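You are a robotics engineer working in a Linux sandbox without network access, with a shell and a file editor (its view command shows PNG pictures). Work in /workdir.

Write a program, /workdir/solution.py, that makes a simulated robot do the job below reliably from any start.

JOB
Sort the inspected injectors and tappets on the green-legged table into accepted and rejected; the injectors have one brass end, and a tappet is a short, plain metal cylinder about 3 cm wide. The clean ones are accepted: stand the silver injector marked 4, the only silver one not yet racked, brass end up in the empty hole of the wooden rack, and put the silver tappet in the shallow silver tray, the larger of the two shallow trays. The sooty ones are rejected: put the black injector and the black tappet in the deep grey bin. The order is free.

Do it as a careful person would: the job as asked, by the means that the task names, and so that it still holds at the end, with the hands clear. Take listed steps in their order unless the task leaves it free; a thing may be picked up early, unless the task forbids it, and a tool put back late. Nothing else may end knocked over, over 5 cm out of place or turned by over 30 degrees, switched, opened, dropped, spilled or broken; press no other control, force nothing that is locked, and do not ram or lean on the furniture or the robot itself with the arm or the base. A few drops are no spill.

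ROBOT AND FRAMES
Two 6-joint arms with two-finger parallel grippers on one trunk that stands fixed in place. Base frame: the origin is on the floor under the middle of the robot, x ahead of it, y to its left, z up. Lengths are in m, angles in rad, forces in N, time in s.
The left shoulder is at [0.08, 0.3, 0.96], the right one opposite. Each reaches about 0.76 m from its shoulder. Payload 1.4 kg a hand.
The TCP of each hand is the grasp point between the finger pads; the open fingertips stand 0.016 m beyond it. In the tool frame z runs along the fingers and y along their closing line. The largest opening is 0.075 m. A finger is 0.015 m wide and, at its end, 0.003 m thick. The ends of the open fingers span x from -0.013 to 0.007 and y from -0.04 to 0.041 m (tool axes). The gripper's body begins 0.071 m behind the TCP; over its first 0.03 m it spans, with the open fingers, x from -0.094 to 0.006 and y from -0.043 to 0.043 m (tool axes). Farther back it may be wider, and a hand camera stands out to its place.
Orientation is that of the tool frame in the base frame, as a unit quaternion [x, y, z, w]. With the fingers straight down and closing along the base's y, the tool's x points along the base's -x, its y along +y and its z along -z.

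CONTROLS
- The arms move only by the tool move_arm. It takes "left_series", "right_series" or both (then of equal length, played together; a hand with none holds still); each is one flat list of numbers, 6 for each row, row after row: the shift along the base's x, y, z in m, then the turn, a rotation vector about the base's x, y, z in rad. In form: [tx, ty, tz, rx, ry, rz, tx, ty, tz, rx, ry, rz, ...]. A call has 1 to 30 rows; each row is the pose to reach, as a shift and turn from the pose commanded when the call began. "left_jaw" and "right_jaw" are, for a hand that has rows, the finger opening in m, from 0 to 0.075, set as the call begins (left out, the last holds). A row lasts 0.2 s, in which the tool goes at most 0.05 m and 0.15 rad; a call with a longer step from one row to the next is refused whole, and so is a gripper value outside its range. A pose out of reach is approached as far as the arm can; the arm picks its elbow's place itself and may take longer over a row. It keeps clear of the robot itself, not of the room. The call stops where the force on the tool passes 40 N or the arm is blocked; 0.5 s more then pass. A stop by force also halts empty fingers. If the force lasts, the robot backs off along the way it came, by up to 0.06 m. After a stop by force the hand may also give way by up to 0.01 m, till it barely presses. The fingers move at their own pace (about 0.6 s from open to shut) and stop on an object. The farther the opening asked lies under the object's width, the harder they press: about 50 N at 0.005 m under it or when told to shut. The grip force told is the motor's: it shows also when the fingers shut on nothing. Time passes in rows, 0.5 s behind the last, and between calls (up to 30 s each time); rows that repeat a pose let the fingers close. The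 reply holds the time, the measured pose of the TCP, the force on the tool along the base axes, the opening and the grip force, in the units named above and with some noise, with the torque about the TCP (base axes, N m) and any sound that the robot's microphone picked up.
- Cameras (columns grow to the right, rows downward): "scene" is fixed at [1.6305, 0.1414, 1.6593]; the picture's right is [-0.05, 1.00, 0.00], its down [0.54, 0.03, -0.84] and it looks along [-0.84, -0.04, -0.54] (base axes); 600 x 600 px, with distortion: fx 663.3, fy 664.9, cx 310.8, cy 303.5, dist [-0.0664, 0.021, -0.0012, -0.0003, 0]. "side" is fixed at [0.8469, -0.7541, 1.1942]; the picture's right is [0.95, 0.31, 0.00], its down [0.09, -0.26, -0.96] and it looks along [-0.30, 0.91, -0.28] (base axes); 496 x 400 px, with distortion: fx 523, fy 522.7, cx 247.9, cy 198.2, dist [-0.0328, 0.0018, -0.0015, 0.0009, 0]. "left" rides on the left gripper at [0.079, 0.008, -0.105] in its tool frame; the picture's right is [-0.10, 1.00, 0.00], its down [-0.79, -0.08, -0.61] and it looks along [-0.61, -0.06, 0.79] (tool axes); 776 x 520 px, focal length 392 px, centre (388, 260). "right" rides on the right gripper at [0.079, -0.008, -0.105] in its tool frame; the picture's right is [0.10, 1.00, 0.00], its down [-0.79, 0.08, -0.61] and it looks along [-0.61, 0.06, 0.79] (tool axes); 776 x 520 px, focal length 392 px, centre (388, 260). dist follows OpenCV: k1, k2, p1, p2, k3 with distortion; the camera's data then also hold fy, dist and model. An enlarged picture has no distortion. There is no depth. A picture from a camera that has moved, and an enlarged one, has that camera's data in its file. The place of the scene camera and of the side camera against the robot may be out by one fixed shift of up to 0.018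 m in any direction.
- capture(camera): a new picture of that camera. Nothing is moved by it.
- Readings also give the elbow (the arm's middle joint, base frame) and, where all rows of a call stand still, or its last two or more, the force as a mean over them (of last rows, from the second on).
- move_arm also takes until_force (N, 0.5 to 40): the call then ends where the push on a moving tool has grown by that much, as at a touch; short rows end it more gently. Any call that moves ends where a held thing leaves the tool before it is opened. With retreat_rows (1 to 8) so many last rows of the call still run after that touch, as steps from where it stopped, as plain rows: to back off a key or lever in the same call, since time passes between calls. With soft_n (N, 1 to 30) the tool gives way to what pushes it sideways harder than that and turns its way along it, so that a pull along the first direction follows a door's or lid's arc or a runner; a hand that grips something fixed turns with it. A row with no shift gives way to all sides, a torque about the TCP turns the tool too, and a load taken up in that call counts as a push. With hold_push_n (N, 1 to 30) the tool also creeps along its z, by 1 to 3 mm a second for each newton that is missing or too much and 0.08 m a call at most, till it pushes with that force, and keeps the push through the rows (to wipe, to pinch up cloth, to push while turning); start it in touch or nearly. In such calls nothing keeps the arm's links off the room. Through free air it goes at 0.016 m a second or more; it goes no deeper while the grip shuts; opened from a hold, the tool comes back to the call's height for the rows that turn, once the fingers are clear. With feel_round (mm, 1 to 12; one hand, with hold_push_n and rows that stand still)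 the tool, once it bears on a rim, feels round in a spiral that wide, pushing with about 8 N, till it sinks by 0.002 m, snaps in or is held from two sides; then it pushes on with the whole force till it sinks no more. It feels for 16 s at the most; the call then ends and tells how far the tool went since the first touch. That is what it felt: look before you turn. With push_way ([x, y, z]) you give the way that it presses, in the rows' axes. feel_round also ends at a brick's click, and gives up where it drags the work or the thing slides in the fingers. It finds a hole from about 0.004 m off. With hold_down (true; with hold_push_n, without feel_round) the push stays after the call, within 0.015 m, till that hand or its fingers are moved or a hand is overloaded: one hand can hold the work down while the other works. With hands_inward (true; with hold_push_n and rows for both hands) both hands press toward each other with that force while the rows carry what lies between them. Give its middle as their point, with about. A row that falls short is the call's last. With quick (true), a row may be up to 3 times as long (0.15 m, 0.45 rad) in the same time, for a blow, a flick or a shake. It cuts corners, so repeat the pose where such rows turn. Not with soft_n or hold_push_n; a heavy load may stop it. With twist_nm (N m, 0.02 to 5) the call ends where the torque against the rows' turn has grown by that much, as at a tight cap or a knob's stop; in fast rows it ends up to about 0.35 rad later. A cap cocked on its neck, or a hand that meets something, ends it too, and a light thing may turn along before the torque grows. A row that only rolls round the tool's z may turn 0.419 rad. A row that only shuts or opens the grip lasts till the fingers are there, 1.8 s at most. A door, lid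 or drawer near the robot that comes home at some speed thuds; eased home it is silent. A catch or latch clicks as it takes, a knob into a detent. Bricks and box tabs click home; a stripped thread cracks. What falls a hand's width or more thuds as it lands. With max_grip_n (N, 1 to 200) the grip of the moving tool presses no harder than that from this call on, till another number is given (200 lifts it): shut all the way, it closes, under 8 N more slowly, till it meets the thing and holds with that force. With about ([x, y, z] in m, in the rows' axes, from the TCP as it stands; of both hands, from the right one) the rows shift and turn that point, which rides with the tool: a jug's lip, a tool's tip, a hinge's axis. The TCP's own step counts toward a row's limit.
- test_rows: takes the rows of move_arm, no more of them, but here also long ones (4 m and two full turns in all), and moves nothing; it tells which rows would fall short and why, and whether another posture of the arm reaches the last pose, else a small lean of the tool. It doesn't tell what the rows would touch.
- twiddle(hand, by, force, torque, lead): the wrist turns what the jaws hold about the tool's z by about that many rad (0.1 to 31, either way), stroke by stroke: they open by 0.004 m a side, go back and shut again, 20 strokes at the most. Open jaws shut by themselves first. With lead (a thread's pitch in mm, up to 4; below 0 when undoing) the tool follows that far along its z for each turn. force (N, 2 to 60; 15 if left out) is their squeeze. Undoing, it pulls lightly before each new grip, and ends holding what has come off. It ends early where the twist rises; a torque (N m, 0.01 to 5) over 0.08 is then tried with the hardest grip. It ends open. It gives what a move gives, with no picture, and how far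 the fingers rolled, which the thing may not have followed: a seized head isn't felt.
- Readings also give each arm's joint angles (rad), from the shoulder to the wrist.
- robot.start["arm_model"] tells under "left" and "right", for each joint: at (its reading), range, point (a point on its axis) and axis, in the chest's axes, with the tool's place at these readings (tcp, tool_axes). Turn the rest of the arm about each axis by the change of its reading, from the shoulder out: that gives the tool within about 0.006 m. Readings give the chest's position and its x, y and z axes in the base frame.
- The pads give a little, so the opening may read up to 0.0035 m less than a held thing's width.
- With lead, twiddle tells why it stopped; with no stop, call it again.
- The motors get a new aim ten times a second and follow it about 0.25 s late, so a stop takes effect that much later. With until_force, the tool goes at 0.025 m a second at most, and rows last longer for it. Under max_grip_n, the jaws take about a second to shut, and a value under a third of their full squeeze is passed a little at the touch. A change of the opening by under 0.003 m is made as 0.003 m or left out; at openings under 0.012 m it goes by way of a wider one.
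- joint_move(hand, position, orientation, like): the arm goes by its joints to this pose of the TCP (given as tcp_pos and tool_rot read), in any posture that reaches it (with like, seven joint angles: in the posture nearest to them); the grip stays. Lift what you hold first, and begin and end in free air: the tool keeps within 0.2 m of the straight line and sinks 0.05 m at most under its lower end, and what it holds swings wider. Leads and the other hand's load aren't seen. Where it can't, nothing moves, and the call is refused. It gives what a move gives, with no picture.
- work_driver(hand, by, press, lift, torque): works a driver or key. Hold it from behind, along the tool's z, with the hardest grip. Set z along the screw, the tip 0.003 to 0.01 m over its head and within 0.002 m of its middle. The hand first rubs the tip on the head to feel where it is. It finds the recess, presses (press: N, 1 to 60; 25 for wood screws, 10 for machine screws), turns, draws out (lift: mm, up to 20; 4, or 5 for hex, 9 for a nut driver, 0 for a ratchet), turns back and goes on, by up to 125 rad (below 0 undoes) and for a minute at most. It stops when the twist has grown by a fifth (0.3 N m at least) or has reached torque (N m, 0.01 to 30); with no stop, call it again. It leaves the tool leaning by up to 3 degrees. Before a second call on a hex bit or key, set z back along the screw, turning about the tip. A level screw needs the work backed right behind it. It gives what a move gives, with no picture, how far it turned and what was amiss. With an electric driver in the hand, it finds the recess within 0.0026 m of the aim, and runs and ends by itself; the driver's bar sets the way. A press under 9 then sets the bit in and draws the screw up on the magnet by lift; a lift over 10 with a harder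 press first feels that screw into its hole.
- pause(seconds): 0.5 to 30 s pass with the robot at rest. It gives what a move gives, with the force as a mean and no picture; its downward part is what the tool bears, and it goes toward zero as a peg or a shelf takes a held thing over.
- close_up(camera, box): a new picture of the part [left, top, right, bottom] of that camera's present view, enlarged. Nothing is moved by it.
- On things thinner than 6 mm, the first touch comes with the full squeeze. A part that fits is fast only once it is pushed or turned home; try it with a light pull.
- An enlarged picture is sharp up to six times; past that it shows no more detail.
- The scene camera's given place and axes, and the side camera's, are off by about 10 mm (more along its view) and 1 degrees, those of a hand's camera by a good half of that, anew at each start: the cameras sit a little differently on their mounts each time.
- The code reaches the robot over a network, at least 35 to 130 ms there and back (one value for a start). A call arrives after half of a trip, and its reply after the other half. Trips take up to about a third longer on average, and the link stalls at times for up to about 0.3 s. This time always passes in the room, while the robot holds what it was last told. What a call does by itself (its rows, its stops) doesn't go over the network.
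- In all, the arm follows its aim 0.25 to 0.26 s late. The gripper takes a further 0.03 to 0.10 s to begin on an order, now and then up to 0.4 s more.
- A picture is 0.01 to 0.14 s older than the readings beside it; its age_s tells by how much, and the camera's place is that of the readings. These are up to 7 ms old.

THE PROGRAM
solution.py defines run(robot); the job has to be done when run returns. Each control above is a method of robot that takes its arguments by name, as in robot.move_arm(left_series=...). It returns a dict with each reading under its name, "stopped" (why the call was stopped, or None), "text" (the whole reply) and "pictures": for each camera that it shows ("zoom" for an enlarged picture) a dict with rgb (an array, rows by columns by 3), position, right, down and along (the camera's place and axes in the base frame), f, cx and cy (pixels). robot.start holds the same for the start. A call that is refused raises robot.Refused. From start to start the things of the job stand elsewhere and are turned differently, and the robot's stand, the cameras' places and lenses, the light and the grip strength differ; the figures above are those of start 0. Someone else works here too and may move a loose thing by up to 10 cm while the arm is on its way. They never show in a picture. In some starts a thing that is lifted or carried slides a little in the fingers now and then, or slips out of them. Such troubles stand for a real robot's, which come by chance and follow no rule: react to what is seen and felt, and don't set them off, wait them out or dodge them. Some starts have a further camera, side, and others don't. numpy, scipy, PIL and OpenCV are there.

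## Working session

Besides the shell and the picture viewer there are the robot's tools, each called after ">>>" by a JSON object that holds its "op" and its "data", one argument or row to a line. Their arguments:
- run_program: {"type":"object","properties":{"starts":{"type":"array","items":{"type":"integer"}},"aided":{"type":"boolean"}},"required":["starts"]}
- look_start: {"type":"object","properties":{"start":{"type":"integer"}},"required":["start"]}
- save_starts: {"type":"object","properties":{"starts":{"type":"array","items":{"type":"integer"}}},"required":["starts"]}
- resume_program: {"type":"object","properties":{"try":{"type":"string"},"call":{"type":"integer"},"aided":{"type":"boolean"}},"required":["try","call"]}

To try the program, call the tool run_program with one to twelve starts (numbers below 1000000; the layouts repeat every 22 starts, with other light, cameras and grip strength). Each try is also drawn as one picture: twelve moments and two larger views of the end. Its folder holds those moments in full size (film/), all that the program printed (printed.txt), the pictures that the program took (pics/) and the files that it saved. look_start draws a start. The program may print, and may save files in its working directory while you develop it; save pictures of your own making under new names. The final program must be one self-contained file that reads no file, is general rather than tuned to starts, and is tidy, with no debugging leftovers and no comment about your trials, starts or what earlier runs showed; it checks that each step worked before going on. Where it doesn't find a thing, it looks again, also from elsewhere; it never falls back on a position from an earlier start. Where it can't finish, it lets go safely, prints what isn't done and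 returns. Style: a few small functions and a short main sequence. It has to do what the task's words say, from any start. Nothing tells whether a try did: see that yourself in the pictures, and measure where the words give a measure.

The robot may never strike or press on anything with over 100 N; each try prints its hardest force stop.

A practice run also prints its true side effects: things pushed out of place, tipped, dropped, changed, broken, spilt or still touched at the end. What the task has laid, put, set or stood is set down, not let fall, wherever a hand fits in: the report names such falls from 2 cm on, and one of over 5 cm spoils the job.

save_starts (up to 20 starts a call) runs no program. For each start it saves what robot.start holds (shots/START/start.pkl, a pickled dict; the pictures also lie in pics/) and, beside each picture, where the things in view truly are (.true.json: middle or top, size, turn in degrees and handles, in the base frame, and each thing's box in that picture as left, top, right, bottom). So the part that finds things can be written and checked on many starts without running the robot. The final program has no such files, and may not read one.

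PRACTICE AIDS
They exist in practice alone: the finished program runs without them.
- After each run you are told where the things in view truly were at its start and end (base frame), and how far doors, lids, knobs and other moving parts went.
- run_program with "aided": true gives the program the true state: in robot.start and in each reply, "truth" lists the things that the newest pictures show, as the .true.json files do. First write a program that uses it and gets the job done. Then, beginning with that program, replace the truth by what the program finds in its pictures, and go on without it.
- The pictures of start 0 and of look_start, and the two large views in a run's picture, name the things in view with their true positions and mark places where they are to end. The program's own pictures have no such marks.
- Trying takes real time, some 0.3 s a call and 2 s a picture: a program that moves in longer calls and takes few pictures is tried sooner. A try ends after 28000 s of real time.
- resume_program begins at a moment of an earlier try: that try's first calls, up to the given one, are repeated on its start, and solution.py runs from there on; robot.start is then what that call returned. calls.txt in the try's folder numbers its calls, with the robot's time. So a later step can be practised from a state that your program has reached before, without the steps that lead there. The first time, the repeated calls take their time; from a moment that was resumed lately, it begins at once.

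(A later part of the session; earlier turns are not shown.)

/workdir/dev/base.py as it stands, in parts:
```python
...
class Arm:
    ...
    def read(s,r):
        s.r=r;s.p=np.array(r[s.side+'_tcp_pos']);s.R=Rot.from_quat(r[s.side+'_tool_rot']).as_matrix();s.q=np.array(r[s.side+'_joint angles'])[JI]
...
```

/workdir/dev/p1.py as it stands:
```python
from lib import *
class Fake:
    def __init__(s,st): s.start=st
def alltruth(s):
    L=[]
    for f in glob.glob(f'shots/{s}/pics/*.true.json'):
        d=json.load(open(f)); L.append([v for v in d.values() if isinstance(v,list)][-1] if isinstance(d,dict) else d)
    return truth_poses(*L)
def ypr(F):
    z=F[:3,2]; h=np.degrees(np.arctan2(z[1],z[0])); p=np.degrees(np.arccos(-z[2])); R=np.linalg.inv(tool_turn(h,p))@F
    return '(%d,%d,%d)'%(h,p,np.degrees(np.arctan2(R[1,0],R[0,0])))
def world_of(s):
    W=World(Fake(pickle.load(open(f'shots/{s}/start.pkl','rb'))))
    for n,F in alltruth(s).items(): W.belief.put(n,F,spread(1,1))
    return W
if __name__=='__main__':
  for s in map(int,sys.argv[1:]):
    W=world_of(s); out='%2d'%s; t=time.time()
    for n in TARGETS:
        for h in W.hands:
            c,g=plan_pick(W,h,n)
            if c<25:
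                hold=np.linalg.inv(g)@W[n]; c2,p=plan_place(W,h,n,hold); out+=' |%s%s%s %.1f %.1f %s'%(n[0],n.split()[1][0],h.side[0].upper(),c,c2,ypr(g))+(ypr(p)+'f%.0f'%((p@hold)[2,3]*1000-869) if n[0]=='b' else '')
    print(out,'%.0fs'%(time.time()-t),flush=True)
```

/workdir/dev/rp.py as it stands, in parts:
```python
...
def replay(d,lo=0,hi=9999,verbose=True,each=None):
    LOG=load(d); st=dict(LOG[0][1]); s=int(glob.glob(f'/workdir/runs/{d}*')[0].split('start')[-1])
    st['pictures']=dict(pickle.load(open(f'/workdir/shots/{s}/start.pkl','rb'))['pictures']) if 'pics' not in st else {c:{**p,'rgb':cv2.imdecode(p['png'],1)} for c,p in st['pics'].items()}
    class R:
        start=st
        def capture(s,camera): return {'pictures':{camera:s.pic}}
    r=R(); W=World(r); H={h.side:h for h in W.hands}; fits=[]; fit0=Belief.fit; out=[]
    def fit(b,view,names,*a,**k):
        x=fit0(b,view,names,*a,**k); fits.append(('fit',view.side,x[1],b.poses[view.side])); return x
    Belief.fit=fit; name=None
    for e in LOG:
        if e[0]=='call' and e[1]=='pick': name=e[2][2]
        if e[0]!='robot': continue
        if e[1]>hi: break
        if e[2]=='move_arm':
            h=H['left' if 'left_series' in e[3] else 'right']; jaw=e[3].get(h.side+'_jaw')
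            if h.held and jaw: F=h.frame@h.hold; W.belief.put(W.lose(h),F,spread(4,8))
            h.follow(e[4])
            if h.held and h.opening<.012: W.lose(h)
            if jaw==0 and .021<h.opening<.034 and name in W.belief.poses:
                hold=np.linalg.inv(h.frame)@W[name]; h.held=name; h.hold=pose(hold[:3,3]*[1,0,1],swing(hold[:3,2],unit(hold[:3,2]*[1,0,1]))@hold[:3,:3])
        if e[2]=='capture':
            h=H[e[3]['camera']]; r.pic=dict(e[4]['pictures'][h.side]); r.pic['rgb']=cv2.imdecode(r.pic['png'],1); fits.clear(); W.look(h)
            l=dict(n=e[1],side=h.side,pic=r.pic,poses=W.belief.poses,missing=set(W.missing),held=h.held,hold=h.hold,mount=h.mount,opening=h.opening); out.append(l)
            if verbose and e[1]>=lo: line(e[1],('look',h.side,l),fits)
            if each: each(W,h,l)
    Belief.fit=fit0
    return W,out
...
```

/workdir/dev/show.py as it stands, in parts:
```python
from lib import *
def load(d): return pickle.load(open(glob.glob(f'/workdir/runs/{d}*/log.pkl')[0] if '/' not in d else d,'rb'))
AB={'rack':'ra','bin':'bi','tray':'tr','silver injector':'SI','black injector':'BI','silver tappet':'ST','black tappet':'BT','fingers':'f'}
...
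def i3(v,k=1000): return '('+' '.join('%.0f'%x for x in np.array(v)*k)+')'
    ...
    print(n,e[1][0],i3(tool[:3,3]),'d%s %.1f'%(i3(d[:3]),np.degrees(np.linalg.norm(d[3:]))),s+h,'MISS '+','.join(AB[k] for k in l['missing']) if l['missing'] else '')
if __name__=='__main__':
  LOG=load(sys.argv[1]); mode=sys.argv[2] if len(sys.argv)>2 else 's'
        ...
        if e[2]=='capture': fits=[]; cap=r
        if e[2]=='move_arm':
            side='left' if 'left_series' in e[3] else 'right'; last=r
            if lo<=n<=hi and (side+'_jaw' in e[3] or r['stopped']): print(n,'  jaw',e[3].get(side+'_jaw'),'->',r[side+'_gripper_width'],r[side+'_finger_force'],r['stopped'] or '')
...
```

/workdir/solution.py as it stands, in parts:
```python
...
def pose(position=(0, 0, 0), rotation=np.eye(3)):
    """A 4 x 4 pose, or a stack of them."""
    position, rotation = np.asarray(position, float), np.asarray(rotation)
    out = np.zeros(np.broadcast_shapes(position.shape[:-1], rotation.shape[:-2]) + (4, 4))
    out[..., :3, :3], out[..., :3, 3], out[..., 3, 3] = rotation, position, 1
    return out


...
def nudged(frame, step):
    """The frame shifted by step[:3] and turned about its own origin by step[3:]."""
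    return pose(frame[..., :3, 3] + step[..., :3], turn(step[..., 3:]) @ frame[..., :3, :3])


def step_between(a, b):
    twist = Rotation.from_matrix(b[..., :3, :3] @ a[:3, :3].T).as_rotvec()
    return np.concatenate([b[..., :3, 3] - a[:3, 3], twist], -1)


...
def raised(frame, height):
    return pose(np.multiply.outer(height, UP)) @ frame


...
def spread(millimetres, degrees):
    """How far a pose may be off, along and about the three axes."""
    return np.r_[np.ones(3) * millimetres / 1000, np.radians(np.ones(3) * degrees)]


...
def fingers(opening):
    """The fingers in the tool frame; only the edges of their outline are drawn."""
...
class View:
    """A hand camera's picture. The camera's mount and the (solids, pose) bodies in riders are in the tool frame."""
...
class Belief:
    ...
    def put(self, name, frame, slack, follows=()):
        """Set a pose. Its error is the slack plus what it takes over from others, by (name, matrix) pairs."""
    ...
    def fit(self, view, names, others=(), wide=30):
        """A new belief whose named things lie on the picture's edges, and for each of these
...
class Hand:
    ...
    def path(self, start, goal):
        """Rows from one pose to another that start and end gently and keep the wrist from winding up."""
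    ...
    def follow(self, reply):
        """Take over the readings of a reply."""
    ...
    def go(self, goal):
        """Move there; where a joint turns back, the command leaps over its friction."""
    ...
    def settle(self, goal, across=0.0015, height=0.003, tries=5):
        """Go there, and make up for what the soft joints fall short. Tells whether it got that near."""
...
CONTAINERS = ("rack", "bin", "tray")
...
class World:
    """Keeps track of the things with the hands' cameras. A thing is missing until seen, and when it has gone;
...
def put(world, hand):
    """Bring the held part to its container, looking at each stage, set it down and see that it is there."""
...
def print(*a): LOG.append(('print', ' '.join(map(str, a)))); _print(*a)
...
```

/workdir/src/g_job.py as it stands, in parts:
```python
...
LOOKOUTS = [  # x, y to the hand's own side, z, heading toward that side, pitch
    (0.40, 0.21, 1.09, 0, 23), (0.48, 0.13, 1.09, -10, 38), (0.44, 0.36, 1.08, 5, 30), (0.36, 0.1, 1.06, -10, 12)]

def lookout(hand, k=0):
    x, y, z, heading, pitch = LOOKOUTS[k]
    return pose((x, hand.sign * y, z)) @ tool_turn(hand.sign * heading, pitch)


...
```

```bash
cd /workdir && sed -i "s#glob.glob(f'/workdir/runs/{d}\*/log.pkl')\[0\]#(glob.glob(f'/workdir/runs/{d}/log.pkl')+glob.glob(f'/workdir/runs/{d}*/log.pkl'))[0]#" dev/show.py && sed -i "s#glob.glob(f'/workdir/runs/{d}\*')\[0\]#sorted(glob.glob(f'/workdir/runs/{d}*'))[0]#" dev/rp.py && python dev/show.py 008_start0 v 8 75 | cut -c1-170; echo; python dev/show.py 008_start0 q 76 300| cut -c1-150
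```

```text
8 r (399 -211 1092) d(0 -2 1) 0.5 ra58/389 bi65/392 tr53/172 SI61/104 BI53/112 ST61/108 
8    plan_place r SI 5.1 (703 -16 925) 6,72,0
8    plan_pick r SI 6.0 (541 -94 919) 27,72,0
8    plan_place l SI 7.5 (703 -16 925) -11,76,0
8    plan_pick l SI 11.9 (541 -94 919) -32,74,0
9    go (400 210 1090) 0,23,0 err (0.9 -2.1 -4.4) F (1 0 2) w75.1
9 == pick ['right', 'silver injector']
10   jaw 0.062 -> 0.0621 0.0 
11    go (457 -138 970) 27,72,0 err (0.7 -0.4 -4.8) F (-0 1 2) w62.1
12 r (467 -140 959) d(10 -1 -6) 1.7 ra51/339 bi50/333 tr61/374 SI61/187 BI48/38 ST62/101 
13    go (492 -120 936) 27,72,0 err (1.0 -1.0 -4.0) F (-2 -2 1) w62.1
14 r (493 -124 932) d(1 -3 0) 0.4 ra54/348 bi54/284 tr64/353 SI61/233 BI74/188 ST63/112 
15    go (520 -105 926) 27,72,0 err (1.0 0.7 -0.8) F (-4 -3 0) w62.1
16 r (521 -106 925) d(-0 -1 0) 0.1 ra56/372 bi59/279 tr63/341 SI54/288 BI67/225 ST60/131 
17    go (538 -96 919) 27,72,0 err (0.6 0.5 -3.6) F (-3 -2 2) w62.1
18    go (538 -96 919) 27,72,0 err (0.8 0.5 -2.9) F (3 0 -2) w62.1
19 r (540 -96 915) d(0 0 -1) 0.2 ra58/387 bi72/336 tr60/302 SI54/320 BI60/237 ST64/146 
20    go (539 -96 919) 27,72,0 err (-0.2 0.8 1.2) F (0 -0 -0) w62.1
22   jaw 0.0 -> 0.0297 50.4 
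23   jaw None -> 0.0111 49.8 stopped in row 4 (right hand): the held thing left the tool; the commanded pose is now the measured one
23 PRINT the silver injector slipped out of the fingers
25   jaw 0.04 -> 0.04 0.2 
25 == survey []
26    go (400 -210 1090) 0,23,0 err (2.6 0.4 -3.3) F (-2 -1 -3) w40.0
27 r (399 -209 1091) d(-4 1 4) 0.9 ra61/412 bi60/406 tr55/169 BI61/115 ST57/110 BT79/66 
27    plan_place r SI 5.1 (698 -18 925) 5,70,0
27    plan_pick r SI 5.7 (527 -98 919) 22,69,0
27    plan_place l SI 7.5 (698 -18 925) -9,75,0
27    plan_pick l SI 11.4 (527 -98 919) -44,74,0
27 == pick ['right', 'silver injector']
28   jaw 0.062 -> 0.0621 0.1 
29    go (440 -133 973) 22,69,0 err (-1.5 0.2 -5.8) F (-1 -1 2) w62.1
30 r (440 -136 963) d(2 -3 -4) 0.7 ra54/405 bi52/486 tr58/326 SI58/187 BI66/70 ST52/103 BT69/23 
31    go (480 -117 938) 22,69,0 err (0.3 -0.0 -2.6) F (-3 -2 1) w62.1
32 r (479 -115 936) d(-1 1 0) 0.0 ra51/390 bi49/336 tr64/322 SI61/235 BI77/173 ST63/112 
33    go (508 -105 927) 22,69,0 err (0.5 0.0 -1.5) F (-4 -2 1) w62.1
34 r (506 -102 926) d(-2 2 0) 0.1 ra52/425 bi67/234 tr62/299 SI56/276 BI68/210 ST60/127 
35    go (526 -97 919) 22,69,0 err (0.5 -0.2 -0.6) F (-4 -2 2) w62.1
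36 r (526 -97 919) d(-0 -0 0) 0.1 ra55/409 bi64/275 tr60/257 SI56/316 BI63/240 ST62/145 
38   jaw 0.0 -> 0.0294 50.2 
39    go (526 -97 949) 22,70,0 err (-4.4 -2.1 -12.4) F (0 1 -5) w29.4
40    go (526 -97 949) 22,70,0 err (-0.9 0.0 -4.4) F (-3 -2 -5) w29.4
41 r (525 -98 943) d(0 -1 -2) 0.3 ra55/451 bi59/340 tr64/292 BI62/41 ST62/138 hold(0.0 0.2 -0.3) a-108.7 m45,62,65/291 
41 == put ['right']
41 == survey []
41    plan_place r SI 5.1 (697 -19 925) 4,71,0
42    go (525 -98 1015) 22,68,0 err (3.2 -0.1 -0.1) F (-2 -0 -6) w29.4
43    go (697 -19 1015) 4,71,0 err (2.7 0.9 -0.3) F (-9 -6 -4) w29.4
44    go (697 -19 1005) 4,71,0 err (1.3 -0.1 -5.9) F (12 8 -1) w29.4
45 r (697 -19 997) d(-1 1 -2) 0.3 ra43/372 bi73/267 hold(0.0 0.2 -0.3) a-108.7 m54,56,57/294 
46    go (697 -20 983) 4,71,0 err (-1.5 0.0 -8.3) F (9 6 -2) w29.4
47    go (697 -20 983) 4,71,0 err (1.0 2.9 4.7) F (-9 -6 -6) w29.4
48    go (697 -20 983) 4,71,0 err (-0.9 -1.7 -1.7) F (1 2 -2) w29.4
49 r (696 -20 982) d(-0 2 0) 0.4 ra52/524 bi69/290 hold(0.0 0.2 -0.3) a-108.7 m56,59,59/294 
50    go (697 -20 958) 4,71,0 err (-2.9 -2.5 -2.3) F (1 1 -0) w29.4
51    go (697 -20 958) 4,71,0 err (-2.4 -0.5 -1.4) F (-9 -5 -3) w29.4
52    go (697 -20 958) 4,71,0 err (1.0 -0.8 0.4) F (-8 -4 -2) w29.4
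53 r (700 -21 960) d(2 -0 1) 0.1 ra59/840 bi55/306 hold(0.0 0.2 -0.3) a-108.7 m56,61,61/263 
54    go (697 -20 952) 4,71,0 err (0.0 0.9 -2.4) F (4 2 0) w29.4
55 r (697 -21 949) d(1 -2 -1) 0.2 ra53/849 bi61/468 hold(0.0 0.3 -0.3) a-108.7 m53,52,56/247 
56    go (696 -20 950) 4,71,0 err (0.8 -0.2 -0.0) F (5 2 -2) w29.4
57    go (696 -20 933) 4,71,0 err (-1.1 1.8 2.3) F (1 1 1) w29.4
58    go (695 -18 925) 4,71,0 err (1.2 -0.1 -1.2) F (4 2 1) w29.4
60   jaw 0.04 -> 0.0405 0.1 
61    go (698 -17 978) 4,73,0 err (1.9 1.0 4.7) F (-0 -1 -3) w40.5
62    go (700 -16 1015) 4,74,1 err (0.8 0.1 7.8) F (-4 -3 -3) w40.5
63    go (657 -48 1015) 34,52,-55 err (0.5 -0.7 10.1) F (-4 -1 -2) w40.5
64    go (657 -48 1015) 34,52,-55 err (0.7 0.8 5.3) F (2 1 1) w40.5
65    go (657 -48 995) 34,52,-55 err (-0.5 -0.2 -13.5) F (12 6 3) w40.5
66    go (657 -48 995) 34,52,-55 err (1.2 -1.1 3.1) F (7 4 -0) w40.5
67 r (657 -48 999) d(-1 1 1) 0.5 ra50/486 bi67/389 tr43/123 SI61/145 ST64/118 
67 == survey []
67    plan_place r BI 2.6 (723 -175 884) 4,53,3
67    plan_pick r BI 3.1 (537 -170 868) 59,46,0
67 == pick ['right', 'black injector']
68   jaw 0.048 -> 0.0483 0.0 
69    go (500 -233 956) 59,46,0 err (-0.8 1.1 8.5) F (4 1 0) w48.3
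70    go (500 -233 956) 59,46,0 err (0.1 -0.5 7.1) F (-5 1 -1) w48.3
71 r (500 -234 967) d(-0 -1 4) 0.9 ra53/257 bi56/844 tr64/235 SI26/24 BI52/170 ST64/67 
72    go (518 -202 905) 59,47,0 err (-2.0 -0.8 1.3) F (-0 -1 1) w48.3
73 r (518 -205 906) d(2 -3 -0) 0.3 ra56/273 bi50/598 tr61/184 BI57/215 ST69/56 
74    go (530 -181 883) 59,47,0 err (0.5 -1.0 -1.0) F (-2 -2 1) w48.3
75 r (531 -182 882) d(-0 -0 -0) 0.0 ra58/237 bi61/382 tr66/167 BI65/234 ST57/53 

81   jaw 0.0 -> 0.0302 49.7 
83 == put ['right']
83 == survey []
103   jaw 0.04 -> 0.0402 0.1 
108 == survey []
108 == pick ['right', 'black tappet']
109   jaw 0.054 -> 0.054 0.0 
119   jaw 0.0 -> 0.0297 50.3 
121 == put ['right']
121 == survey []
122   jaw None -> 0.0 38.6 stopped in row 6 (right hand): the held thing left the tool; the commanded pose is now the measured one
122 PRINT the black tappet slipped out of the fingers
124   jaw 0.04 -> 0.04 0.0 
124 == survey []
127 == pick ['right', 'black tappet']
128   jaw 0.054 -> 0.054 0.1 
138   jaw 0.0 -> 0.0297 49.8 
140 == put ['right']
140 == survey []
142   jaw None -> 0.0 27.9 stopped in row 7 (right hand): the held thing left the tool; the commanded pose is now the measured one
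142 PRINT the black tappet slipped out of the fingers
144   jaw 0.04 -> 0.04 0.0 
144 == survey []
146 == pick ['right', 'black tappet']
147   jaw 0.054 -> 0.054 0.1 
160   jaw 0.0 -> 0.0289 49.7 
162 == put ['right']
162 == survey []
177   jaw 0.04 -> 0.0397 0.0 
181 == survey []
184 == pick ['left', 'silver tappet']
185   jaw 0.054 -> 0.054 0.0 
199   jaw 0.0 -> 0.0292 49.7 
201 == put ['left']
201 == survey []
210   jaw 0.04 -> 0.04 0.2 
216 PRINT silver injector: in the rack
216 PRINT black injector: in the bin
216 PRINT black tappet: in the bin
216 PRINT silver tappet: in the tray
```

```bash
cd /workdir && python dev/show.py 008_start17 s 0 12 | cut -c1-170; echo; python dev/show.py 008_start19 s 0 45| cut -c1-150
```

```text
2 == survey []
4 r (397 -211 1099) d(0 0 0) 0.0  MISS BI,BT,ST,SI,tr
6 l (395 209 1097) d(-6 -1 1) 1.3 ra61/346 bi56/461 MISS ST
8 r (400 -210 1086) d(-0 -0 0) 0.3 ra59/277 bi61/448 tr66/154 SI40/68 BI58/114 BT70/79 
8    plan_place r SI 5.0 (689 -69 925) 11,60,0
8    plan_pick r SI 5.0 (595 -86 919) 10,61,0
8 == pick ['right', 'silver injector']
9   jaw 0.062 -> 0.0619 0.0 
11 r (506 -102 982) d(-3 -1 -3) 0.5 ra52/613 bi60/470 tr58/107 SI48/165 BT55/91 

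2 == survey []
4 r (400 -211 1098) d(0 0 0) 0.0  MISS ST,bi,BT,SI,ra,BI
6 l (398 221 1099) d(0 0 0) 0.0  MISS BT,BI
7 r (401 -207 1091) d(4 8 -7) 0.5 ra34/308 bi7/248 tr68/236 SI12/33 ST53/7 MISS BT,bi,BI
9 l (402 211 1092) d(1 3 1) 0.5 ra56/357 bi37/196 tr76/330 SI45/79 ST73/100 MISS BT,BI
11 r (477 -119 1085) d(-4 11 -4) 0.5 ra35/408 bi8/316 tr56/322 SI19/97 ST33/113 MISS BT,SI,bi,BI
13 l (490 146 1090) d(7 15 -2) 2.0 ra59/492 bi21/344 tr66/499 SI47/93 ST66/74 MISS BT,bi,BI
15 r (481 -129 1092) d(-2 0 1) 0.2 ra28/416 bi11/329 tr49/318 SI15/98 ST34/114 MISS BT,SI,bi,BI
17 l (482 130 1089) d(2 -0 -1) 0.4 ra55/488 bi25/352 tr64/523 SI48/91 ST63/111 MISS BT,bi,BI
19 r (445 -359 1082) d(5 -0 2) 1.9 ra24/247 bi46/16 SI25/103 MISS BT,bi,BI
21 l (438 364 1082) d(-2 5 1) 0.9 ra57/435 bi15/307 tr73/399 SI56/42 ST55/108 MISS BT,bi,BI
22 r (445 -359 1082) d(0 -0 -0) 0.0 ra23/248 bi53/16 SI25/103 MISS BT,bi,BI
23 l (438 364 1082) d(-0 0 -0) 0.0 ra56/434 bi14/303 tr74/400 SI54/39 ST60/107 MISS BT,bi,BI
25 r (357 -99 1057) d(-2 1 -3) 1.2 ra40/236 tr35/82 SI12/79 ST15/71 MISS ST,bi,BT,SI,BI
27 l (364 98 1058) d(5 -3 -2) 0.9 ra59/263 bi15/122 tr73/301 SI44/66 ST63/114 MISS BT,bi,BI
28 r (357 -99 1057) d(0 0 -0) 0.0 ra27/241 bi33/9 tr14/92 SI10/77 ST11/78 MISS ST,bi,BT,SI,BI
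29 l (364 97 1058) d(0 -0 0) 0.1 ra62/265 bi16/123 tr73/301 SI48/70 ST62/113 MISS BT,bi,BI
29 PRINT not found, or out of both hands' reach: silver injector, black injector, black tappet, silver tappet
29 == survey []
31 r (397 -211 1095) d(-3 1 0) 0.7 ra35/293 bi12/267 tr59/229 SI24/29 ST36/35 MISS BI
33 l (397 210 1091) d(-1 -1 0) 0.2 ra59/335 bi14/320 tr77/333 SI46/81 ST71/98 BT8/12 MISS bi,BI
34 r (396 -211 1095) d(-0 -0 -0) 0.1 ra36/293 bi44/369 tr55/284 SI26/28 ST35/35 BT75/63 MISS BI
35 l (396 210 1092) d(-0 -0 0) 0.0 ra57/338 bi10/326 tr78/333 SI43/78 ST69/97 BT1/8 MISS bi,BI
37 r (485 -131 1086) d(3 -1 -1) 0.4 ra30/422 bi38/495 tr53/377 SI23/101 ST27/115 BT55/71 MISS BI
39 l (480 132 1089) d(1 2 -1) 0.5 ra61/484 bi6/410 tr67/533 SI48/94 ST62/164 BT1/69 MISS BT,bi,BI
40 r (485 -131 1086) d(-0 -0 -0) 0.0 ra33/426 bi39/495 tr53/378 SI21/99 ST28/115 BT51/73 MISS BI
41 l (479 131 1089) d(0 -0 -0) 0.0 ra62/482 bi6/464 tr68/533 SI10/99 ST63/165 BT1/69 MISS BT,SI,bi,BI
43 r (440 -360 1082) d(0 -1 0) 1.1 ra32/273 bi43/499 SI25/103 BT75/71 MISS BI
45 l (438 357 1080) d(-2 1 1) 0.5 ra58/440 bi11/243 tr77/393 ST63/107 MISS bi,BI
```

```bash
cd /workdir && python dev/show.py 008_start19 p 2 700 4 6 7 34 && cp out/m.png out/m1.png && python dev/show.py 008_start17 p 2 600 6 8
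```

```text
(no output)
```

View /workdir/out/m1.png

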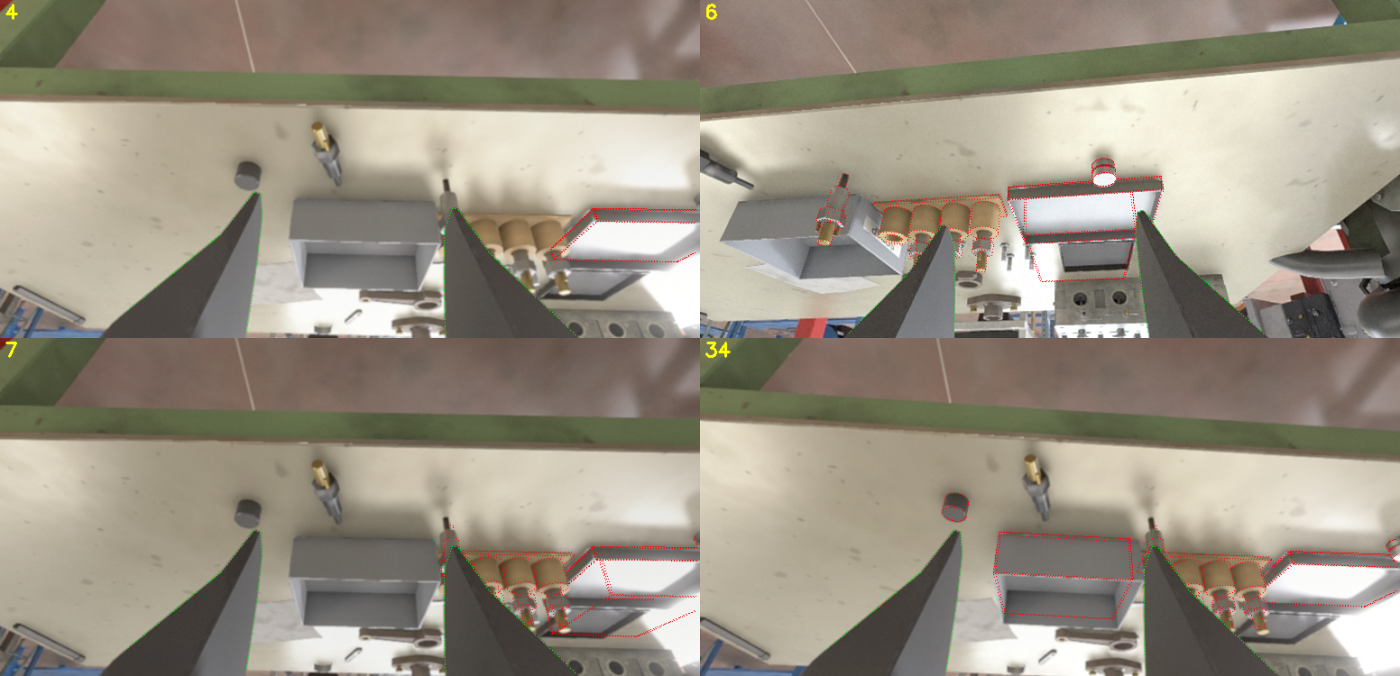

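View /workdir/out/m.png

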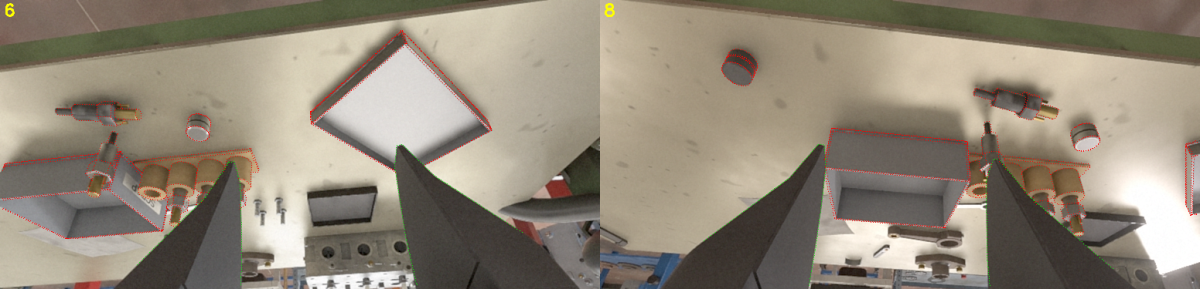

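```bash
cd /workdir
python - <<'E'
def sub(path, old, new, count=1):
    s=open(path).read(); assert old in s,(path,old); open(path,'w').write(s.replace(old,new,count))
sub('/workdir/src/g_job.py','(0.40, 0.21, 1.09, 0, 23), (0.48, 0.13, 1.09, -10, 38), (0.44, 0.36, 1.08, 5, 30), (0.36, 0.1, 1.06, -10, 12)]','(0.46, 0.16, 1.11, -8, 35), (0.40, 0.21, 1.09, 0, 23), (0.46, 0.36, 1.09, 5, 32), (0.38, 0.11, 1.06, -10, 15)]')
E
cp solution.py out/keep_solution.py; cat src/[a-y]_*.py > solution.py; cat >> solution.py <<'E'

def run(robot):
    world = World(robot)
    for hand in world.hands: hand.go(raised(hand.frame, 0.1))
    for k in range(4):
        for hand in world.hands:
            hand.settle(lookout(hand, k), 0.01, 0.008, 3); robot.capture(camera=hand.side)
E
sed -e '/#HOOK/d' dev/tail.py >> solution.py
```

```text
(no output)
```

>>> {"op": "run_program", "data": {
  "starts": [19,17,2,5,7,8,9,10,12,13,14,15],
  "aided": true
}}

```text
start 19: the program ran to its end; ended at 38 s after 18 calls; force stops 0; side effects: none; picture: runs/009_start19/film.png
truly, at the start (base frame, m): diesel injector middle [0.642, -0.096, 0.902], turned 47.0 degrees; injector rack fourth hole top [0.74, -0.067, 0.855], turned -90.0 degrees; bucket tappet middle [0.659, 0.257, 0.862], turned 147.0 degrees; tappet tray middle [0.77, 0.23, 0.861], turned -90.0 degrees; sooty injector middle [0.592, -0.245, 0.864], turned -169.0 degrees; parts bin middle [0.765, -0.2, 0.885], turned -180.0 degrees; sooty tappet middle [0.627, -0.348, 0.862], turned 155.0 degrees; diesel injector middle [0.74, 0.077, 0.908], turned 180.0 degrees; diesel injector middle [0.74, 0.029, 0.908], turned -180.0 degrees; diesel injector middle [0.74, -0.019, 0.908], turned -180.0 degrees
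truly, at the end (base frame, m): diesel injector middle [0.642, -0.096, 0.902], turned 47.0 degrees; injector rack fourth hole top [0.74, -0.067, 0.855], turned -90.0 degrees; bucket tappet middle [0.659, 0.257, 0.862], turned 147.0 degrees; tappet tray middle [0.77, 0.23, 0.861], turned -90.0 degrees; sooty injector middle [0.592, -0.245, 0.864], turned -169.0 degrees; parts bin middle [0.765, -0.2, 0.885], turned -180.0 degrees; sooty tappet middle [0.627, -0.348, 0.862], turned 155.0 degrees; diesel injector middle [0.74, 0.077, 0.908], turned 180.0 degrees; diesel injector middle [0.74, 0.029, 0.908], turned -180.0 degrees; diesel injector middle [0.74, -0.019, 0.908], turned -180.0 degrees; injector rack middle [0.74, 0.005, 0.875], turned -90.0 degrees

start 17: the program ran to its end; ended at 38 s after 18 calls; force stops 0; side effects: none; picture: runs/009_start17/film.png
truly, at the start (base frame, m): diesel injector middle [0.597, -0.084, 0.902], turned 98.0 degrees; injector rack fourth hole top [0.69, -0.067, 0.855], turned -90.0 degrees; bucket tappet middle [0.591, 0.048, 0.862], turned -8.0 degrees; tappet tray middle [0.625, 0.335, 0.861], turned -136.0 degrees; sooty injector middle [0.545, -0.068, 0.864], turned 83.0 degrees; parts bin middle [0.715, -0.2, 0.885], turned -180.0 degrees; sooty tappet middle [0.536, -0.388, 0.862], turned 2.0 degrees; diesel injector middle [0.69, 0.077, 0.908], turned 180.0 degrees; diesel injector middle [0.69, 0.029, 0.908], turned -180.0 degrees; diesel injector middle [0.69, -0.019, 0.908], turned -180.0 degrees; injector rack middle [0.69, 0.005, 0.875], turned -90.0 degrees
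truly, at the end (base frame, m): diesel injector middle [0.597, -0.084, 0.902], turned 98.0 degrees; injector rack fourth hole top [0.69, -0.067, 0.855], turned -90.0 degrees; bucket tappet middle [0.591, 0.048, 0.862], turned -8.0 degrees; tappet tray middle [0.625, 0.335, 0.861], turned -136.0 degrees; sooty injector middle [0.545, -0.068, 0.864], turned 83.0 degrees; parts bin middle [0.715, -0.2, 0.885], turned -180.0 degrees; sooty tappet middle [0.536, -0.388, 0.862], turned 2.0 degrees; diesel injector middle [0.69, 0.077, 0.908], turned 180.0 degrees; diesel injector middle [0.69, 0.029, 0.908], turned -180.0 degrees; diesel injector middle [0.69, -0.019, 0.908], turned -180.0 degrees; injector rack middle [0.69, 0.005, 0.875], turned -90.0 degrees

start 2: the program ran to its end; ended at 38 s after 18 calls; force stops 0; side effects: none; picture: runs/009_start2/film.png
truly, at the start (base frame, m): diesel injector middle [0.59, -0.035, 0.902], turned -163.0 degrees; injector rack fourth hole top [0.69, -0.017, 0.855], turned -90.0 degrees; bucket tappet middle [0.583, 0.128, 0.862], turned -11.0 degrees; tappet tray middle [0.66, 0.367, 0.861], turned -151.0 degrees; sooty injector middle [0.544, -0.268, 0.864], turned 8.0 degrees; parts bin middle [0.715, -0.15, 0.885], turned -180.0 degrees; sooty tappet middle [0.597, -0.339, 0.862], turned 86.0 degrees; diesel injector middle [0.69, 0.127, 0.908], turned 180.0 degrees; diesel injector middle [0.69, 0.079, 0.908], turned -180.0 degrees; injector rack middle [0.69, 0.055, 0.875], turned -90.0 degrees; diesel injector middle [0.69, 0.031, 0.908], turned -180.0 degrees
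truly, at the end (base frame, m): diesel injector middle [0.59, -0.035, 0.902], turned -163.0 degrees; injector rack fourth hole top [0.69, -0.017, 0.855], turned -90.0 degrees; bucket tappet middle [0.583, 0.128, 0.862], turned -11.0 degrees; tappet tray middle [0.66, 0.367, 0.861], turned -151.0 degrees; sooty injector middle [0.544, -0.268, 0.864], turned 8.0 degrees; parts bin middle [0.715, -0.15, 0.885], turned -180.0 degrees; sooty tappet middle [0.597, -0.339, 0.862], turned 86.0 degrees; diesel injector middle [0.69, 0.127, 0.908], turned 180.0 degrees; diesel injector middle [0.69, 0.079, 0.908], turned -180.0 degrees; diesel injector middle [0.69, 0.031, 0.908], turned -180.0 degrees; injector rack middle [0.69, 0.055, 0.875], turned -90.0 degrees

start 5: the program ran to its end; ended at 36 s after 18 calls; force stops 0; side effects: none; picture: runs/009_start5/film.png
truly, at the start (base frame, m): diesel injector middle [0.562, -0.137, 0.902], turned 62.0 degrees; injector rack fourth hole top [0.69, -0.067, 0.855], turned -90.0 degrees; bucket tappet middle [0.58, 0.115, 0.862], turned 15.0 degrees; tappet tray middle [0.681, 0.332, 0.861], turned -65.0 degrees; sooty injector middle [0.524, -0.211, 0.864], turned 174.0 degrees; parts bin middle [0.715, -0.2, 0.885], turned -180.0 degrees; sooty tappet middle [0.627, -0.394, 0.862], turned -108.0 degrees; diesel injector middle [0.69, 0.077, 0.908], turned 180.0 degrees; diesel injector middle [0.69, 0.029, 0.908], turned -180.0 degrees; diesel injector middle [0.69, -0.019, 0.908], turned -180.0 degrees; injector rack middle [0.69, 0.005, 0.875], turned -90.0 degrees
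truly, at the end (base frame, m): diesel injector middle [0.562, -0.137, 0.902], turned 62.0 degrees; injector rack fourth hole top [0.69, -0.067, 0.855], turned -90.0 degrees; bucket tappet middle [0.58, 0.115, 0.862], turned 15.0 degrees; tappet tray middle [0.681, 0.332, 0.861], turned -65.0 degrees; sooty injector middle [0.524, -0.211, 0.864], turned 174.0 degrees; parts bin middle [0.715, -0.2, 0.885], turned -180.0 degrees; sooty tappet middle [0.627, -0.394, 0.862], turned -108.0 degrees; diesel injector middle [0.69, 0.077, 0.908], turned 180.0 degrees; diesel injector middle [0.69, 0.029, 0.908], turned -180.0 degrees; diesel injector middle [0.69, -0.019, 0.908], turned -180.0 degrees; injector rack middle [0.69, 0.005, 0.875], turned -90.0 degrees

start 7: the program ran to its end; ended at 38 s after 18 calls; force stops 0; side effects: none; picture: runs/009_start7/film.png
truly, at the start (base frame, m): diesel injector middle [0.504, -0.067, 0.902], turned 67.0 degrees; injector rack fourth hole top [0.69, -0.017, 0.855], turned -90.0 degrees; bucket tappet middle [0.508, 0.268, 0.862], turned 15.0 degrees; tappet tray middle [0.693, 0.324, 0.861], turned -97.0 degrees; sooty injector middle [0.518, -0.17, 0.864], turned -52.0 degrees; parts bin middle [0.715, -0.15, 0.885], turned -180.0 degrees; sooty tappet middle [0.576, -0.263, 0.862], turned -158.0 degrees; diesel injector middle [0.69, 0.127, 0.908], turned 180.0 degrees; diesel injector middle [0.69, 0.079, 0.908], turned -180.0 degrees; injector rack middle [0.69, 0.055, 0.875], turned -90.0 degrees; diesel injector middle [0.69, 0.031, 0.908], turned -180.0 degrees
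truly, at the end (base frame, m): diesel injector middle [0.504, -0.067, 0.902], turned 67.0 degrees; injector rack fourth hole top [0.69, -0.017, 0.855], turned -90.0 degrees; bucket tappet middle [0.508, 0.268, 0.862], turned 15.0 degrees; tappet tray middle [0.693, 0.324, 0.861], turned -97.0 degrees; sooty injector middle [0.518, -0.17, 0.864], turned -52.0 degrees; parts bin middle [0.715, -0.15, 0.885], turned -180.0 degrees; sooty tappet middle [0.576, -0.263, 0.862], turned -158.0 degrees; diesel injector middle [0.69, 0.127, 0.908], turned 180.0 degrees; diesel injector middle [0.69, 0.079, 0.908], turned -180.0 degrees; diesel injector middle [0.69, 0.031, 0.908], turned -180.0 degrees; injector rack middle [0.69, 0.055, 0.875], turned -90.0 degrees

start 8: the program ran to its end; ended at 39 s after 20 calls; force stops 0; side effects: none; picture: runs/009_start8/film.png
truly, at the start (base frame, m): diesel injector middle [0.575, -0.03, 0.902], turned 12.0 degrees; injector rack fourth hole top [0.69, -0.017, 0.855], turned -90.0 degrees; bucket tappet middle [0.555, 0.28, 0.862], turned -32.0 degrees; tappet tray middle [0.72, 0.28, 0.861], turned -90.0 degrees; sooty injector middle [0.517, -0.101, 0.864], turned 91.0 degrees; parts bin middle [0.715, -0.15, 0.885], turned -180.0 degrees; sooty tappet middle [0.494, -0.358, 0.862], turned 1.0 degrees; diesel injector middle [0.69, 0.127, 0.908], turned 180.0 degrees; diesel injector middle [0.69, 0.079, 0.908], turned -180.0 degrees; injector rack middle [0.69, 0.055, 0.875], turned -90.0 degrees; diesel injector middle [0.69, 0.031, 0.908], turned -180.0 degrees
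truly, at the end (base frame, m): diesel injector middle [0.575, -0.03, 0.902], turned 12.0 degrees; injector rack fourth hole top [0.69, -0.017, 0.855], turned -90.0 degrees; bucket tappet middle [0.555, 0.28, 0.862], turned -32.0 degrees; tappet tray middle [0.72, 0.28, 0.861], turned -90.0 degrees; sooty injector middle [0.517, -0.101, 0.864], turned 91.0 degrees; parts bin middle [0.715, -0.15, 0.885], turned -180.0 degrees; sooty tappet middle [0.494, -0.358, 0.862], turned 1.0 degrees; diesel injector middle [0.69, 0.127, 0.908], turned 180.0 degrees; diesel injector middle [0.69, 0.079, 0.908], turned -180.0 degrees; diesel injector middle [0.69, 0.031, 0.908], turned -180.0 degrees; injector rack middle [0.69, 0.055, 0.875], turned -90.0 degrees

start 9: the program ran to its end; ended at 38 s after 18 calls; force stops 0; side effects: none; picture: runs/009_start9/film.png
truly, at the start (base frame, m): diesel injector middle [0.598, -0.022, 0.902], turned 136.0 degrees; injector rack fourth hole top [0.69, -0.017, 0.855], turned -90.0 degrees; bucket tappet middle [0.559, 0.256, 0.862], turned -120.0 degrees; tappet tray middle [0.72, 0.28, 0.861], turned -90.0 degrees; sooty injector middle [0.528, -0.142, 0.864], turned -37.0 degrees; parts bin middle [0.715, -0.15, 0.885], turned -180.0 degrees; sooty tappet middle [0.507, -0.338, 0.862], turned -71.0 degrees; diesel injector middle [0.69, 0.127, 0.908], turned 180.0 degrees; diesel injector middle [0.69, 0.079, 0.908], turned -180.0 degrees; injector rack middle [0.69, 0.055, 0.875], turned -90.0 degrees; diesel injector middle [0.69, 0.031, 0.908], turned -180.0 degrees
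truly, at the end (base frame, m): diesel injector middle [0.598, -0.022, 0.902], turned 136.0 degrees; injector rack fourth hole top [0.69, -0.017, 0.855], turned -90.0 degrees; bucket tappet middle [0.559, 0.256, 0.862], turned -120.0 degrees; tappet tray middle [0.72, 0.28, 0.861], turned -90.0 degrees; sooty injector middle [0.528, -0.142, 0.864], turned -37.0 degrees; parts bin middle [0.715, -0.15, 0.885], turned -180.0 degrees; sooty tappet middle [0.507, -0.338, 0.862], turned -71.0 degrees; diesel injector middle [0.69, 0.127, 0.908], turned 180.0 degrees; diesel injector middle [0.69, 0.079, 0.908], turned -180.0 degrees; diesel injector middle [0.69, 0.031, 0.908], turned -180.0 degrees; injector rack middle [0.69, 0.055, 0.875], turned -90.0 degrees

start 10: the program ran to its end; ended at 37 s after 18 calls; force stops 0; side effects: none; picture: runs/009_start10/film.png
truly, at the start (base frame, m): diesel injector middle [0.582, -0.068, 0.902], turned 55.0 degrees; injector rack fourth hole top [0.69, -0.017, 0.855], turned -90.0 degrees; bucket tappet middle [0.59, 0.296, 0.862], turned -138.0 degrees; tappet tray middle [0.72, 0.28, 0.861], turned -90.0 degrees; sooty injector middle [0.529, -0.162, 0.864], turned -20.0 degrees; parts bin middle [0.715, -0.15, 0.885], turned -180.0 degrees; sooty tappet middle [0.605, -0.366, 0.862], turned 16.0 degrees; diesel injector middle [0.69, 0.127, 0.908], turned 180.0 degrees; diesel injector middle [0.69, 0.079, 0.908], turned -180.0 degrees; injector rack middle [0.69, 0.055, 0.875], turned -90.0 degrees; diesel injector middle [0.69, 0.031, 0.908], turned -180.0 degrees
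truly, at the end (base frame, m): diesel injector middle [0.582, -0.068, 0.902], turned 55.0 degrees; injector rack fourth hole top [0.69, -0.017, 0.855], turned -90.0 degrees; bucket tappet middle [0.59, 0.296, 0.862], turned -138.0 degrees; tappet tray middle [0.72, 0.28, 0.861], turned -90.0 degrees; sooty injector middle [0.529, -0.162, 0.864], turned -20.0 degrees; parts bin middle [0.715, -0.15, 0.885], turned -180.0 degrees; sooty tappet middle [0.605, -0.366, 0.862], turned 16.0 degrees; diesel injector middle [0.69, 0.127, 0.908], turned 180.0 degrees; diesel injector middle [0.69, 0.079, 0.908], turned -180.0 degrees; diesel injector middle [0.69, 0.031, 0.908], turned -180.0 degrees; injector rack middle [0.69, 0.055, 0.875], turned -90.0 degrees

start 12: the program ran to its end; ended at 36 s after 18 calls; force stops 0; side effects: none; picture: runs/009_start12/film.png
truly, at the start (base frame, m): diesel injector middle [0.595, -0.051, 0.902], turned 40.0 degrees; injector rack fourth hole top [0.69, -0.017, 0.855], turned -90.0 degrees; bucket tappet middle [0.542, 0.24, 0.862], turned 92.0 degrees; tappet tray middle [0.72, 0.28, 0.861], turned -90.0 degrees; sooty injector middle [0.547, -0.161, 0.864], turned -75.0 degrees; parts bin middle [0.715, -0.15, 0.885], turned -180.0 degrees; sooty tappet middle [0.563, -0.38, 0.862], turned 122.0 degrees; diesel injector middle [0.69, 0.127, 0.908], turned 180.0 degrees; diesel injector middle [0.69, 0.079, 0.908], turned -180.0 degrees; injector rack middle [0.69, 0.055, 0.875], turned -90.0 degrees; diesel injector middle [0.69, 0.031, 0.908], turned -180.0 degrees
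truly, at the end (base frame, m): diesel injector middle [0.595, -0.051, 0.902], turned 40.0 degrees; injector rack fourth hole top [0.69, -0.017, 0.855], turned -90.0 degrees; bucket tappet middle [0.542, 0.24, 0.862], turned 92.0 degrees; tappet tray middle [0.72, 0.28, 0.861], turned -90.0 degrees; sooty injector middle [0.547, -0.161, 0.864], turned -75.0 degrees; parts bin middle [0.715, -0.15, 0.885], turned -180.0 degrees; sooty tappet middle [0.563, -0.38, 0.862], turned 122.0 degrees; diesel injector middle [0.69, 0.127, 0.908], turned 180.0 degrees; diesel injector middle [0.69, 0.079, 0.908], turned -180.0 degrees; diesel injector middle [0.69, 0.031, 0.908], turned -180.0 degrees; injector rack middle [0.69, 0.055, 0.875], turned -90.0 degrees

start 13: the program ran to its end; ended at 37 s after 18 calls; force stops 0; side effects: none; picture: runs/009_start13/film.png
truly, at the start (base frame, m): diesel injector middle [0.54, -0.071, 0.902], turned 57.0 degrees; injector rack fourth hole top [0.69, -0.067, 0.855], turned -90.0 degrees; bucket tappet middle [0.645, 0.157, 0.862], turned -10.0 degrees; tappet tray middle [0.604, 0.322, 0.861], turned 31.0 degrees; sooty injector middle [0.557, -0.164, 0.864], turned -69.0 degrees; parts bin middle [0.715, -0.2, 0.885], turned -180.0 degrees; sooty tappet middle [0.526, -0.395, 0.862], turned -99.0 degrees; diesel injector middle [0.69, 0.077, 0.908], turned 180.0 degrees; diesel injector middle [0.69, 0.029, 0.908], turned -180.0 degrees; diesel injector middle [0.69, -0.019, 0.908], turned -180.0 degrees; injector rack middle [0.69, 0.005, 0.875], turned -90.0 degrees
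truly, at the end (base frame, m): diesel injector middle [0.54, -0.071, 0.902], turned 57.0 degrees; injector rack fourth hole top [0.69, -0.067, 0.855], turned -90.0 degrees; bucket tappet middle [0.645, 0.157, 0.862], turned -10.0 degrees; tappet tray middle [0.604, 0.322, 0.861], turned 31.0 degrees; sooty injector middle [0.557, -0.164, 0.864], turned -69.0 degrees; parts bin middle [0.715, -0.2, 0.885], turned -180.0 degrees; sooty tappet middle [0.526, -0.395, 0.862], turned -99.0 degrees; diesel injector middle [0.69, 0.077, 0.908], turned 180.0 degrees; diesel injector middle [0.69, 0.029, 0.908], turned -180.0 degrees; diesel injector middle [0.69, -0.019, 0.908], turned -180.0 degrees; injector rack middle [0.69, 0.005, 0.875], turned -90.0 degrees

start 14: the program ran to its end; ended at 37 s after 18 calls; force stops 0; side effects: none; picture: runs/009_start14/film.png
truly, at the start (base frame, m): diesel injector middle [0.582, -0.031, 0.902], turned -14.0 degrees; injector rack fourth hole top [0.69, -0.017, 0.855], turned -90.0 degrees; bucket tappet middle [0.507, 0.305, 0.862], turned -82.0 degrees; tappet tray middle [0.72, 0.28, 0.861], turned -90.0 degrees; sooty injector middle [0.548, -0.173, 0.864], turned -14.0 degrees; parts bin middle [0.715, -0.15, 0.885], turned -180.0 degrees; sooty tappet middle [0.61, -0.314, 0.862], turned 156.0 degrees; diesel injector middle [0.69, 0.127, 0.908], turned 180.0 degrees; diesel injector middle [0.69, 0.079, 0.908], turned -180.0 degrees; injector rack middle [0.69, 0.055, 0.875], turned -90.0 degrees; diesel injector middle [0.69, 0.031, 0.908], turned -180.0 degrees
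truly, at the end (base frame, m): diesel injector middle [0.582, -0.031, 0.902], turned -14.0 degrees; injector rack fourth hole top [0.69, -0.017, 0.855], turned -90.0 degrees; bucket tappet middle [0.507, 0.305, 0.862], turned -82.0 degrees; tappet tray middle [0.72, 0.28, 0.861], turned -90.0 degrees; sooty injector middle [0.548, -0.173, 0.864], turned -14.0 degrees; parts bin middle [0.715, -0.15, 0.885], turned -180.0 degrees; sooty tappet middle [0.61, -0.314, 0.862], turned 156.0 degrees; diesel injector middle [0.69, 0.127, 0.908], turned 180.0 degrees; diesel injector middle [0.69, 0.079, 0.908], turned -180.0 degrees; diesel injector middle [0.69, 0.031, 0.908], turned -180.0 degrees; injector rack middle [0.69, 0.055, 0.875], turned -90.0 degrees

start 15: the program ran to its end; ended at 37 s after 18 calls; force stops 0; side effects: none; picture: runs/009_start15/film.png
truly, at the start (base frame, m): diesel injector middle [0.547, -0.063, 0.902], turned -88.0 degrees; bucket tappet middle [0.608, 0.073, 0.862], turned 1.0 degrees; tappet tray middle [0.644, 0.309, 0.861], turned -97.0 degrees; sooty injector middle [0.537, -0.148, 0.864], turned -131.0 degrees; parts bin middle [0.715, -0.2, 0.885], turned -180.0 degrees; sooty tappet middle [0.565, -0.369, 0.862], turned 25.0 degrees; diesel injector middle [0.69, 0.077, 0.908], turned 180.0 degrees; diesel injector middle [0.69, 0.029, 0.908], turned -180.0 degrees; diesel injector middle [0.69, -0.019, 0.908], turned -180.0 degrees; injector rack middle [0.69, 0.005, 0.875], turned -90.0 degrees
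truly, at the end (base frame, m): diesel injector middle [0.547, -0.063, 0.902], turned -88.0 degrees; injector rack fourth hole top [0.69, -0.067, 0.855], turned -90.0 degrees; bucket tappet middle [0.608, 0.073, 0.862], turned 1.0 degrees; tappet tray middle [0.644, 0.309, 0.861], turned -97.0 degrees; sooty injector middle [0.537, -0.148, 0.864], turned -131.0 degrees; parts bin middle [0.715, -0.2, 0.885], turned -180.0 degrees; sooty tappet middle [0.565, -0.369, 0.862], turned 25.0 degrees; diesel injector middle [0.69, 0.077, 0.908], turned 180.0 degrees; diesel injector middle [0.69, 0.029, 0.908], turned -180.0 degrees; diesel injector middle [0.69, -0.019, 0.908], turned -180.0 degrees; injector rack middle [0.69, 0.005, 0.875], turned -90.0 degrees
```

```bash
cd /workdir && cp out/keep_solution.py solution.py
cat > dev/b0.py <<'E'
from show import *
from p1 import alltruth
from multiprocessing import Pool
def start_of(LOG):
    st=dict(LOG[0][1]); st['pictures']={c:{**p,'rgb':cv2.imdecode(p['png'],1)} for c,p in st['pics'].items()}; return st
def one(d):
    LOG=load(d); s=int(d.split('start')[-1]); st=start_of(LOG)
    class R: start=st
    W=World(R()); H={h.side:h for h in W.hands}; T=alltruth(s%22); out=[]
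    for n,F in T.items(): W.belief.put(n,F,spread((.5,.5,.05),(0.01,0.01,.3 if n in CONTAINERS else 2)))
    for e in LOG:
        if e[0]!='robot': continue
        if e[2]=='move_arm': H['left' if 'left_series' in e[3] else 'right'].follow(e[4])
        if e[2]=='capture':
            h=H[e[3]['camera']]; pic=dict(e[4]['pictures'][h.side]); v=View(h.side,{**pic,'rgb':cv2.imdecode(pic['png'],1)},h.mount,[(fingers(h.opening),pose())])
            best=None; rnd=np.random.default_rng(0); i=6*list(W.belief.poses).index(h.side)
            for t in range(8):
                B=copy.copy(W.belief)
                if t: B.poses=dict(zip(B.poses,nudged(np.array(list(B.poses.values())),(np.linalg.cholesky(B.cov)@rnd.normal(size=len(B.cov))).reshape(-1,6))))
                B,m=B.fit(v,list(T)); sc=sum(a*b for a,b in m.values())/sum(b for a,b in m.values())
                if best is None or sc>best[0]+.01: best=sc,B,m
                if t>=1 and best[0]>.52: break
            W.belief=best[1]; out.append(dict(s=s,n=e[1],k=len(out)//2,side=h.side,pic=pic,mount=h.mount,opening=h.opening,reading=h.reading,tool=h.frame,T=T,m=best[2],sc=best[0],grain=v.grain))
    return out
if __name__=='__main__':
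    D=[os.path.basename(d) for d in sorted(glob.glob('/workdir/runs/009*'))]
    B=Pool(2).map(one,D); pickle.dump(sum(B,[]),open('out/bench.pkl','wb'))
    for o in B: print(o[0]['s'],i3([x['sc'] for x in o],100),'grain',i3([x['grain'] for x in o[:2]]),'err',[('%.0fmm %.1f'%tuple(np.linalg.norm(step_between(x['reading'],x['tool']).reshape(2,3),axis=1)*[1000,57.3])) for x in o[:2]])
E
time python dev/b0.py
```

```text
10 (66 61 63 65 66 67 61 62) grain (25 31) err ['9mm 5.2', '8mm 2.8']
12 (58 63 57 67 62 68 54 65) grain (23 28) err ['15mm 5.6', '12mm 4.0']
13 (61 65 59 62 64 61 57 59) grain (37 32) err ['4mm 1.6', '3mm 2.1']
14 (70 66 67 68 73 72 69 68) grain (23 25) err ['6mm 4.3', '9mm 2.7']
15 (63 67 59 69 65 67 60 66) grain (36 30) err ['10mm 3.5', '4mm 4.6']
17 (61 60 61 59 64 53 60 56) grain (35 38) err ['4mm 0.5', '4mm 1.6']
19 (62 65 61 64 59 68 54 60) grain (24 30) err ['12mm 5.1', '7mm 2.0']
2 (65 66 61 63 65 64 62 65) grain (29 35) err ['16mm 5.9', '8mm 3.7']
5 (63 60 63 64 65 61 62 65) grain (42 38) err ['9mm 4.4', '17mm 5.4']
7 (63 65 62 69 69 68 62 64) grain (37 34) err ['7mm 2.0', '4mm 2.0']
8 (70 60 70 54 75 62 67 57) grain (24 26) err ['5mm 2.8', '22mm 8.1']
9 (65 65 60 71 69 66 61 65) grain (25 31) err ['7mm 7.6', '7mm 5.0']
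real	0m23.738s
user	0m44.653s
sys	0m0.556s
```

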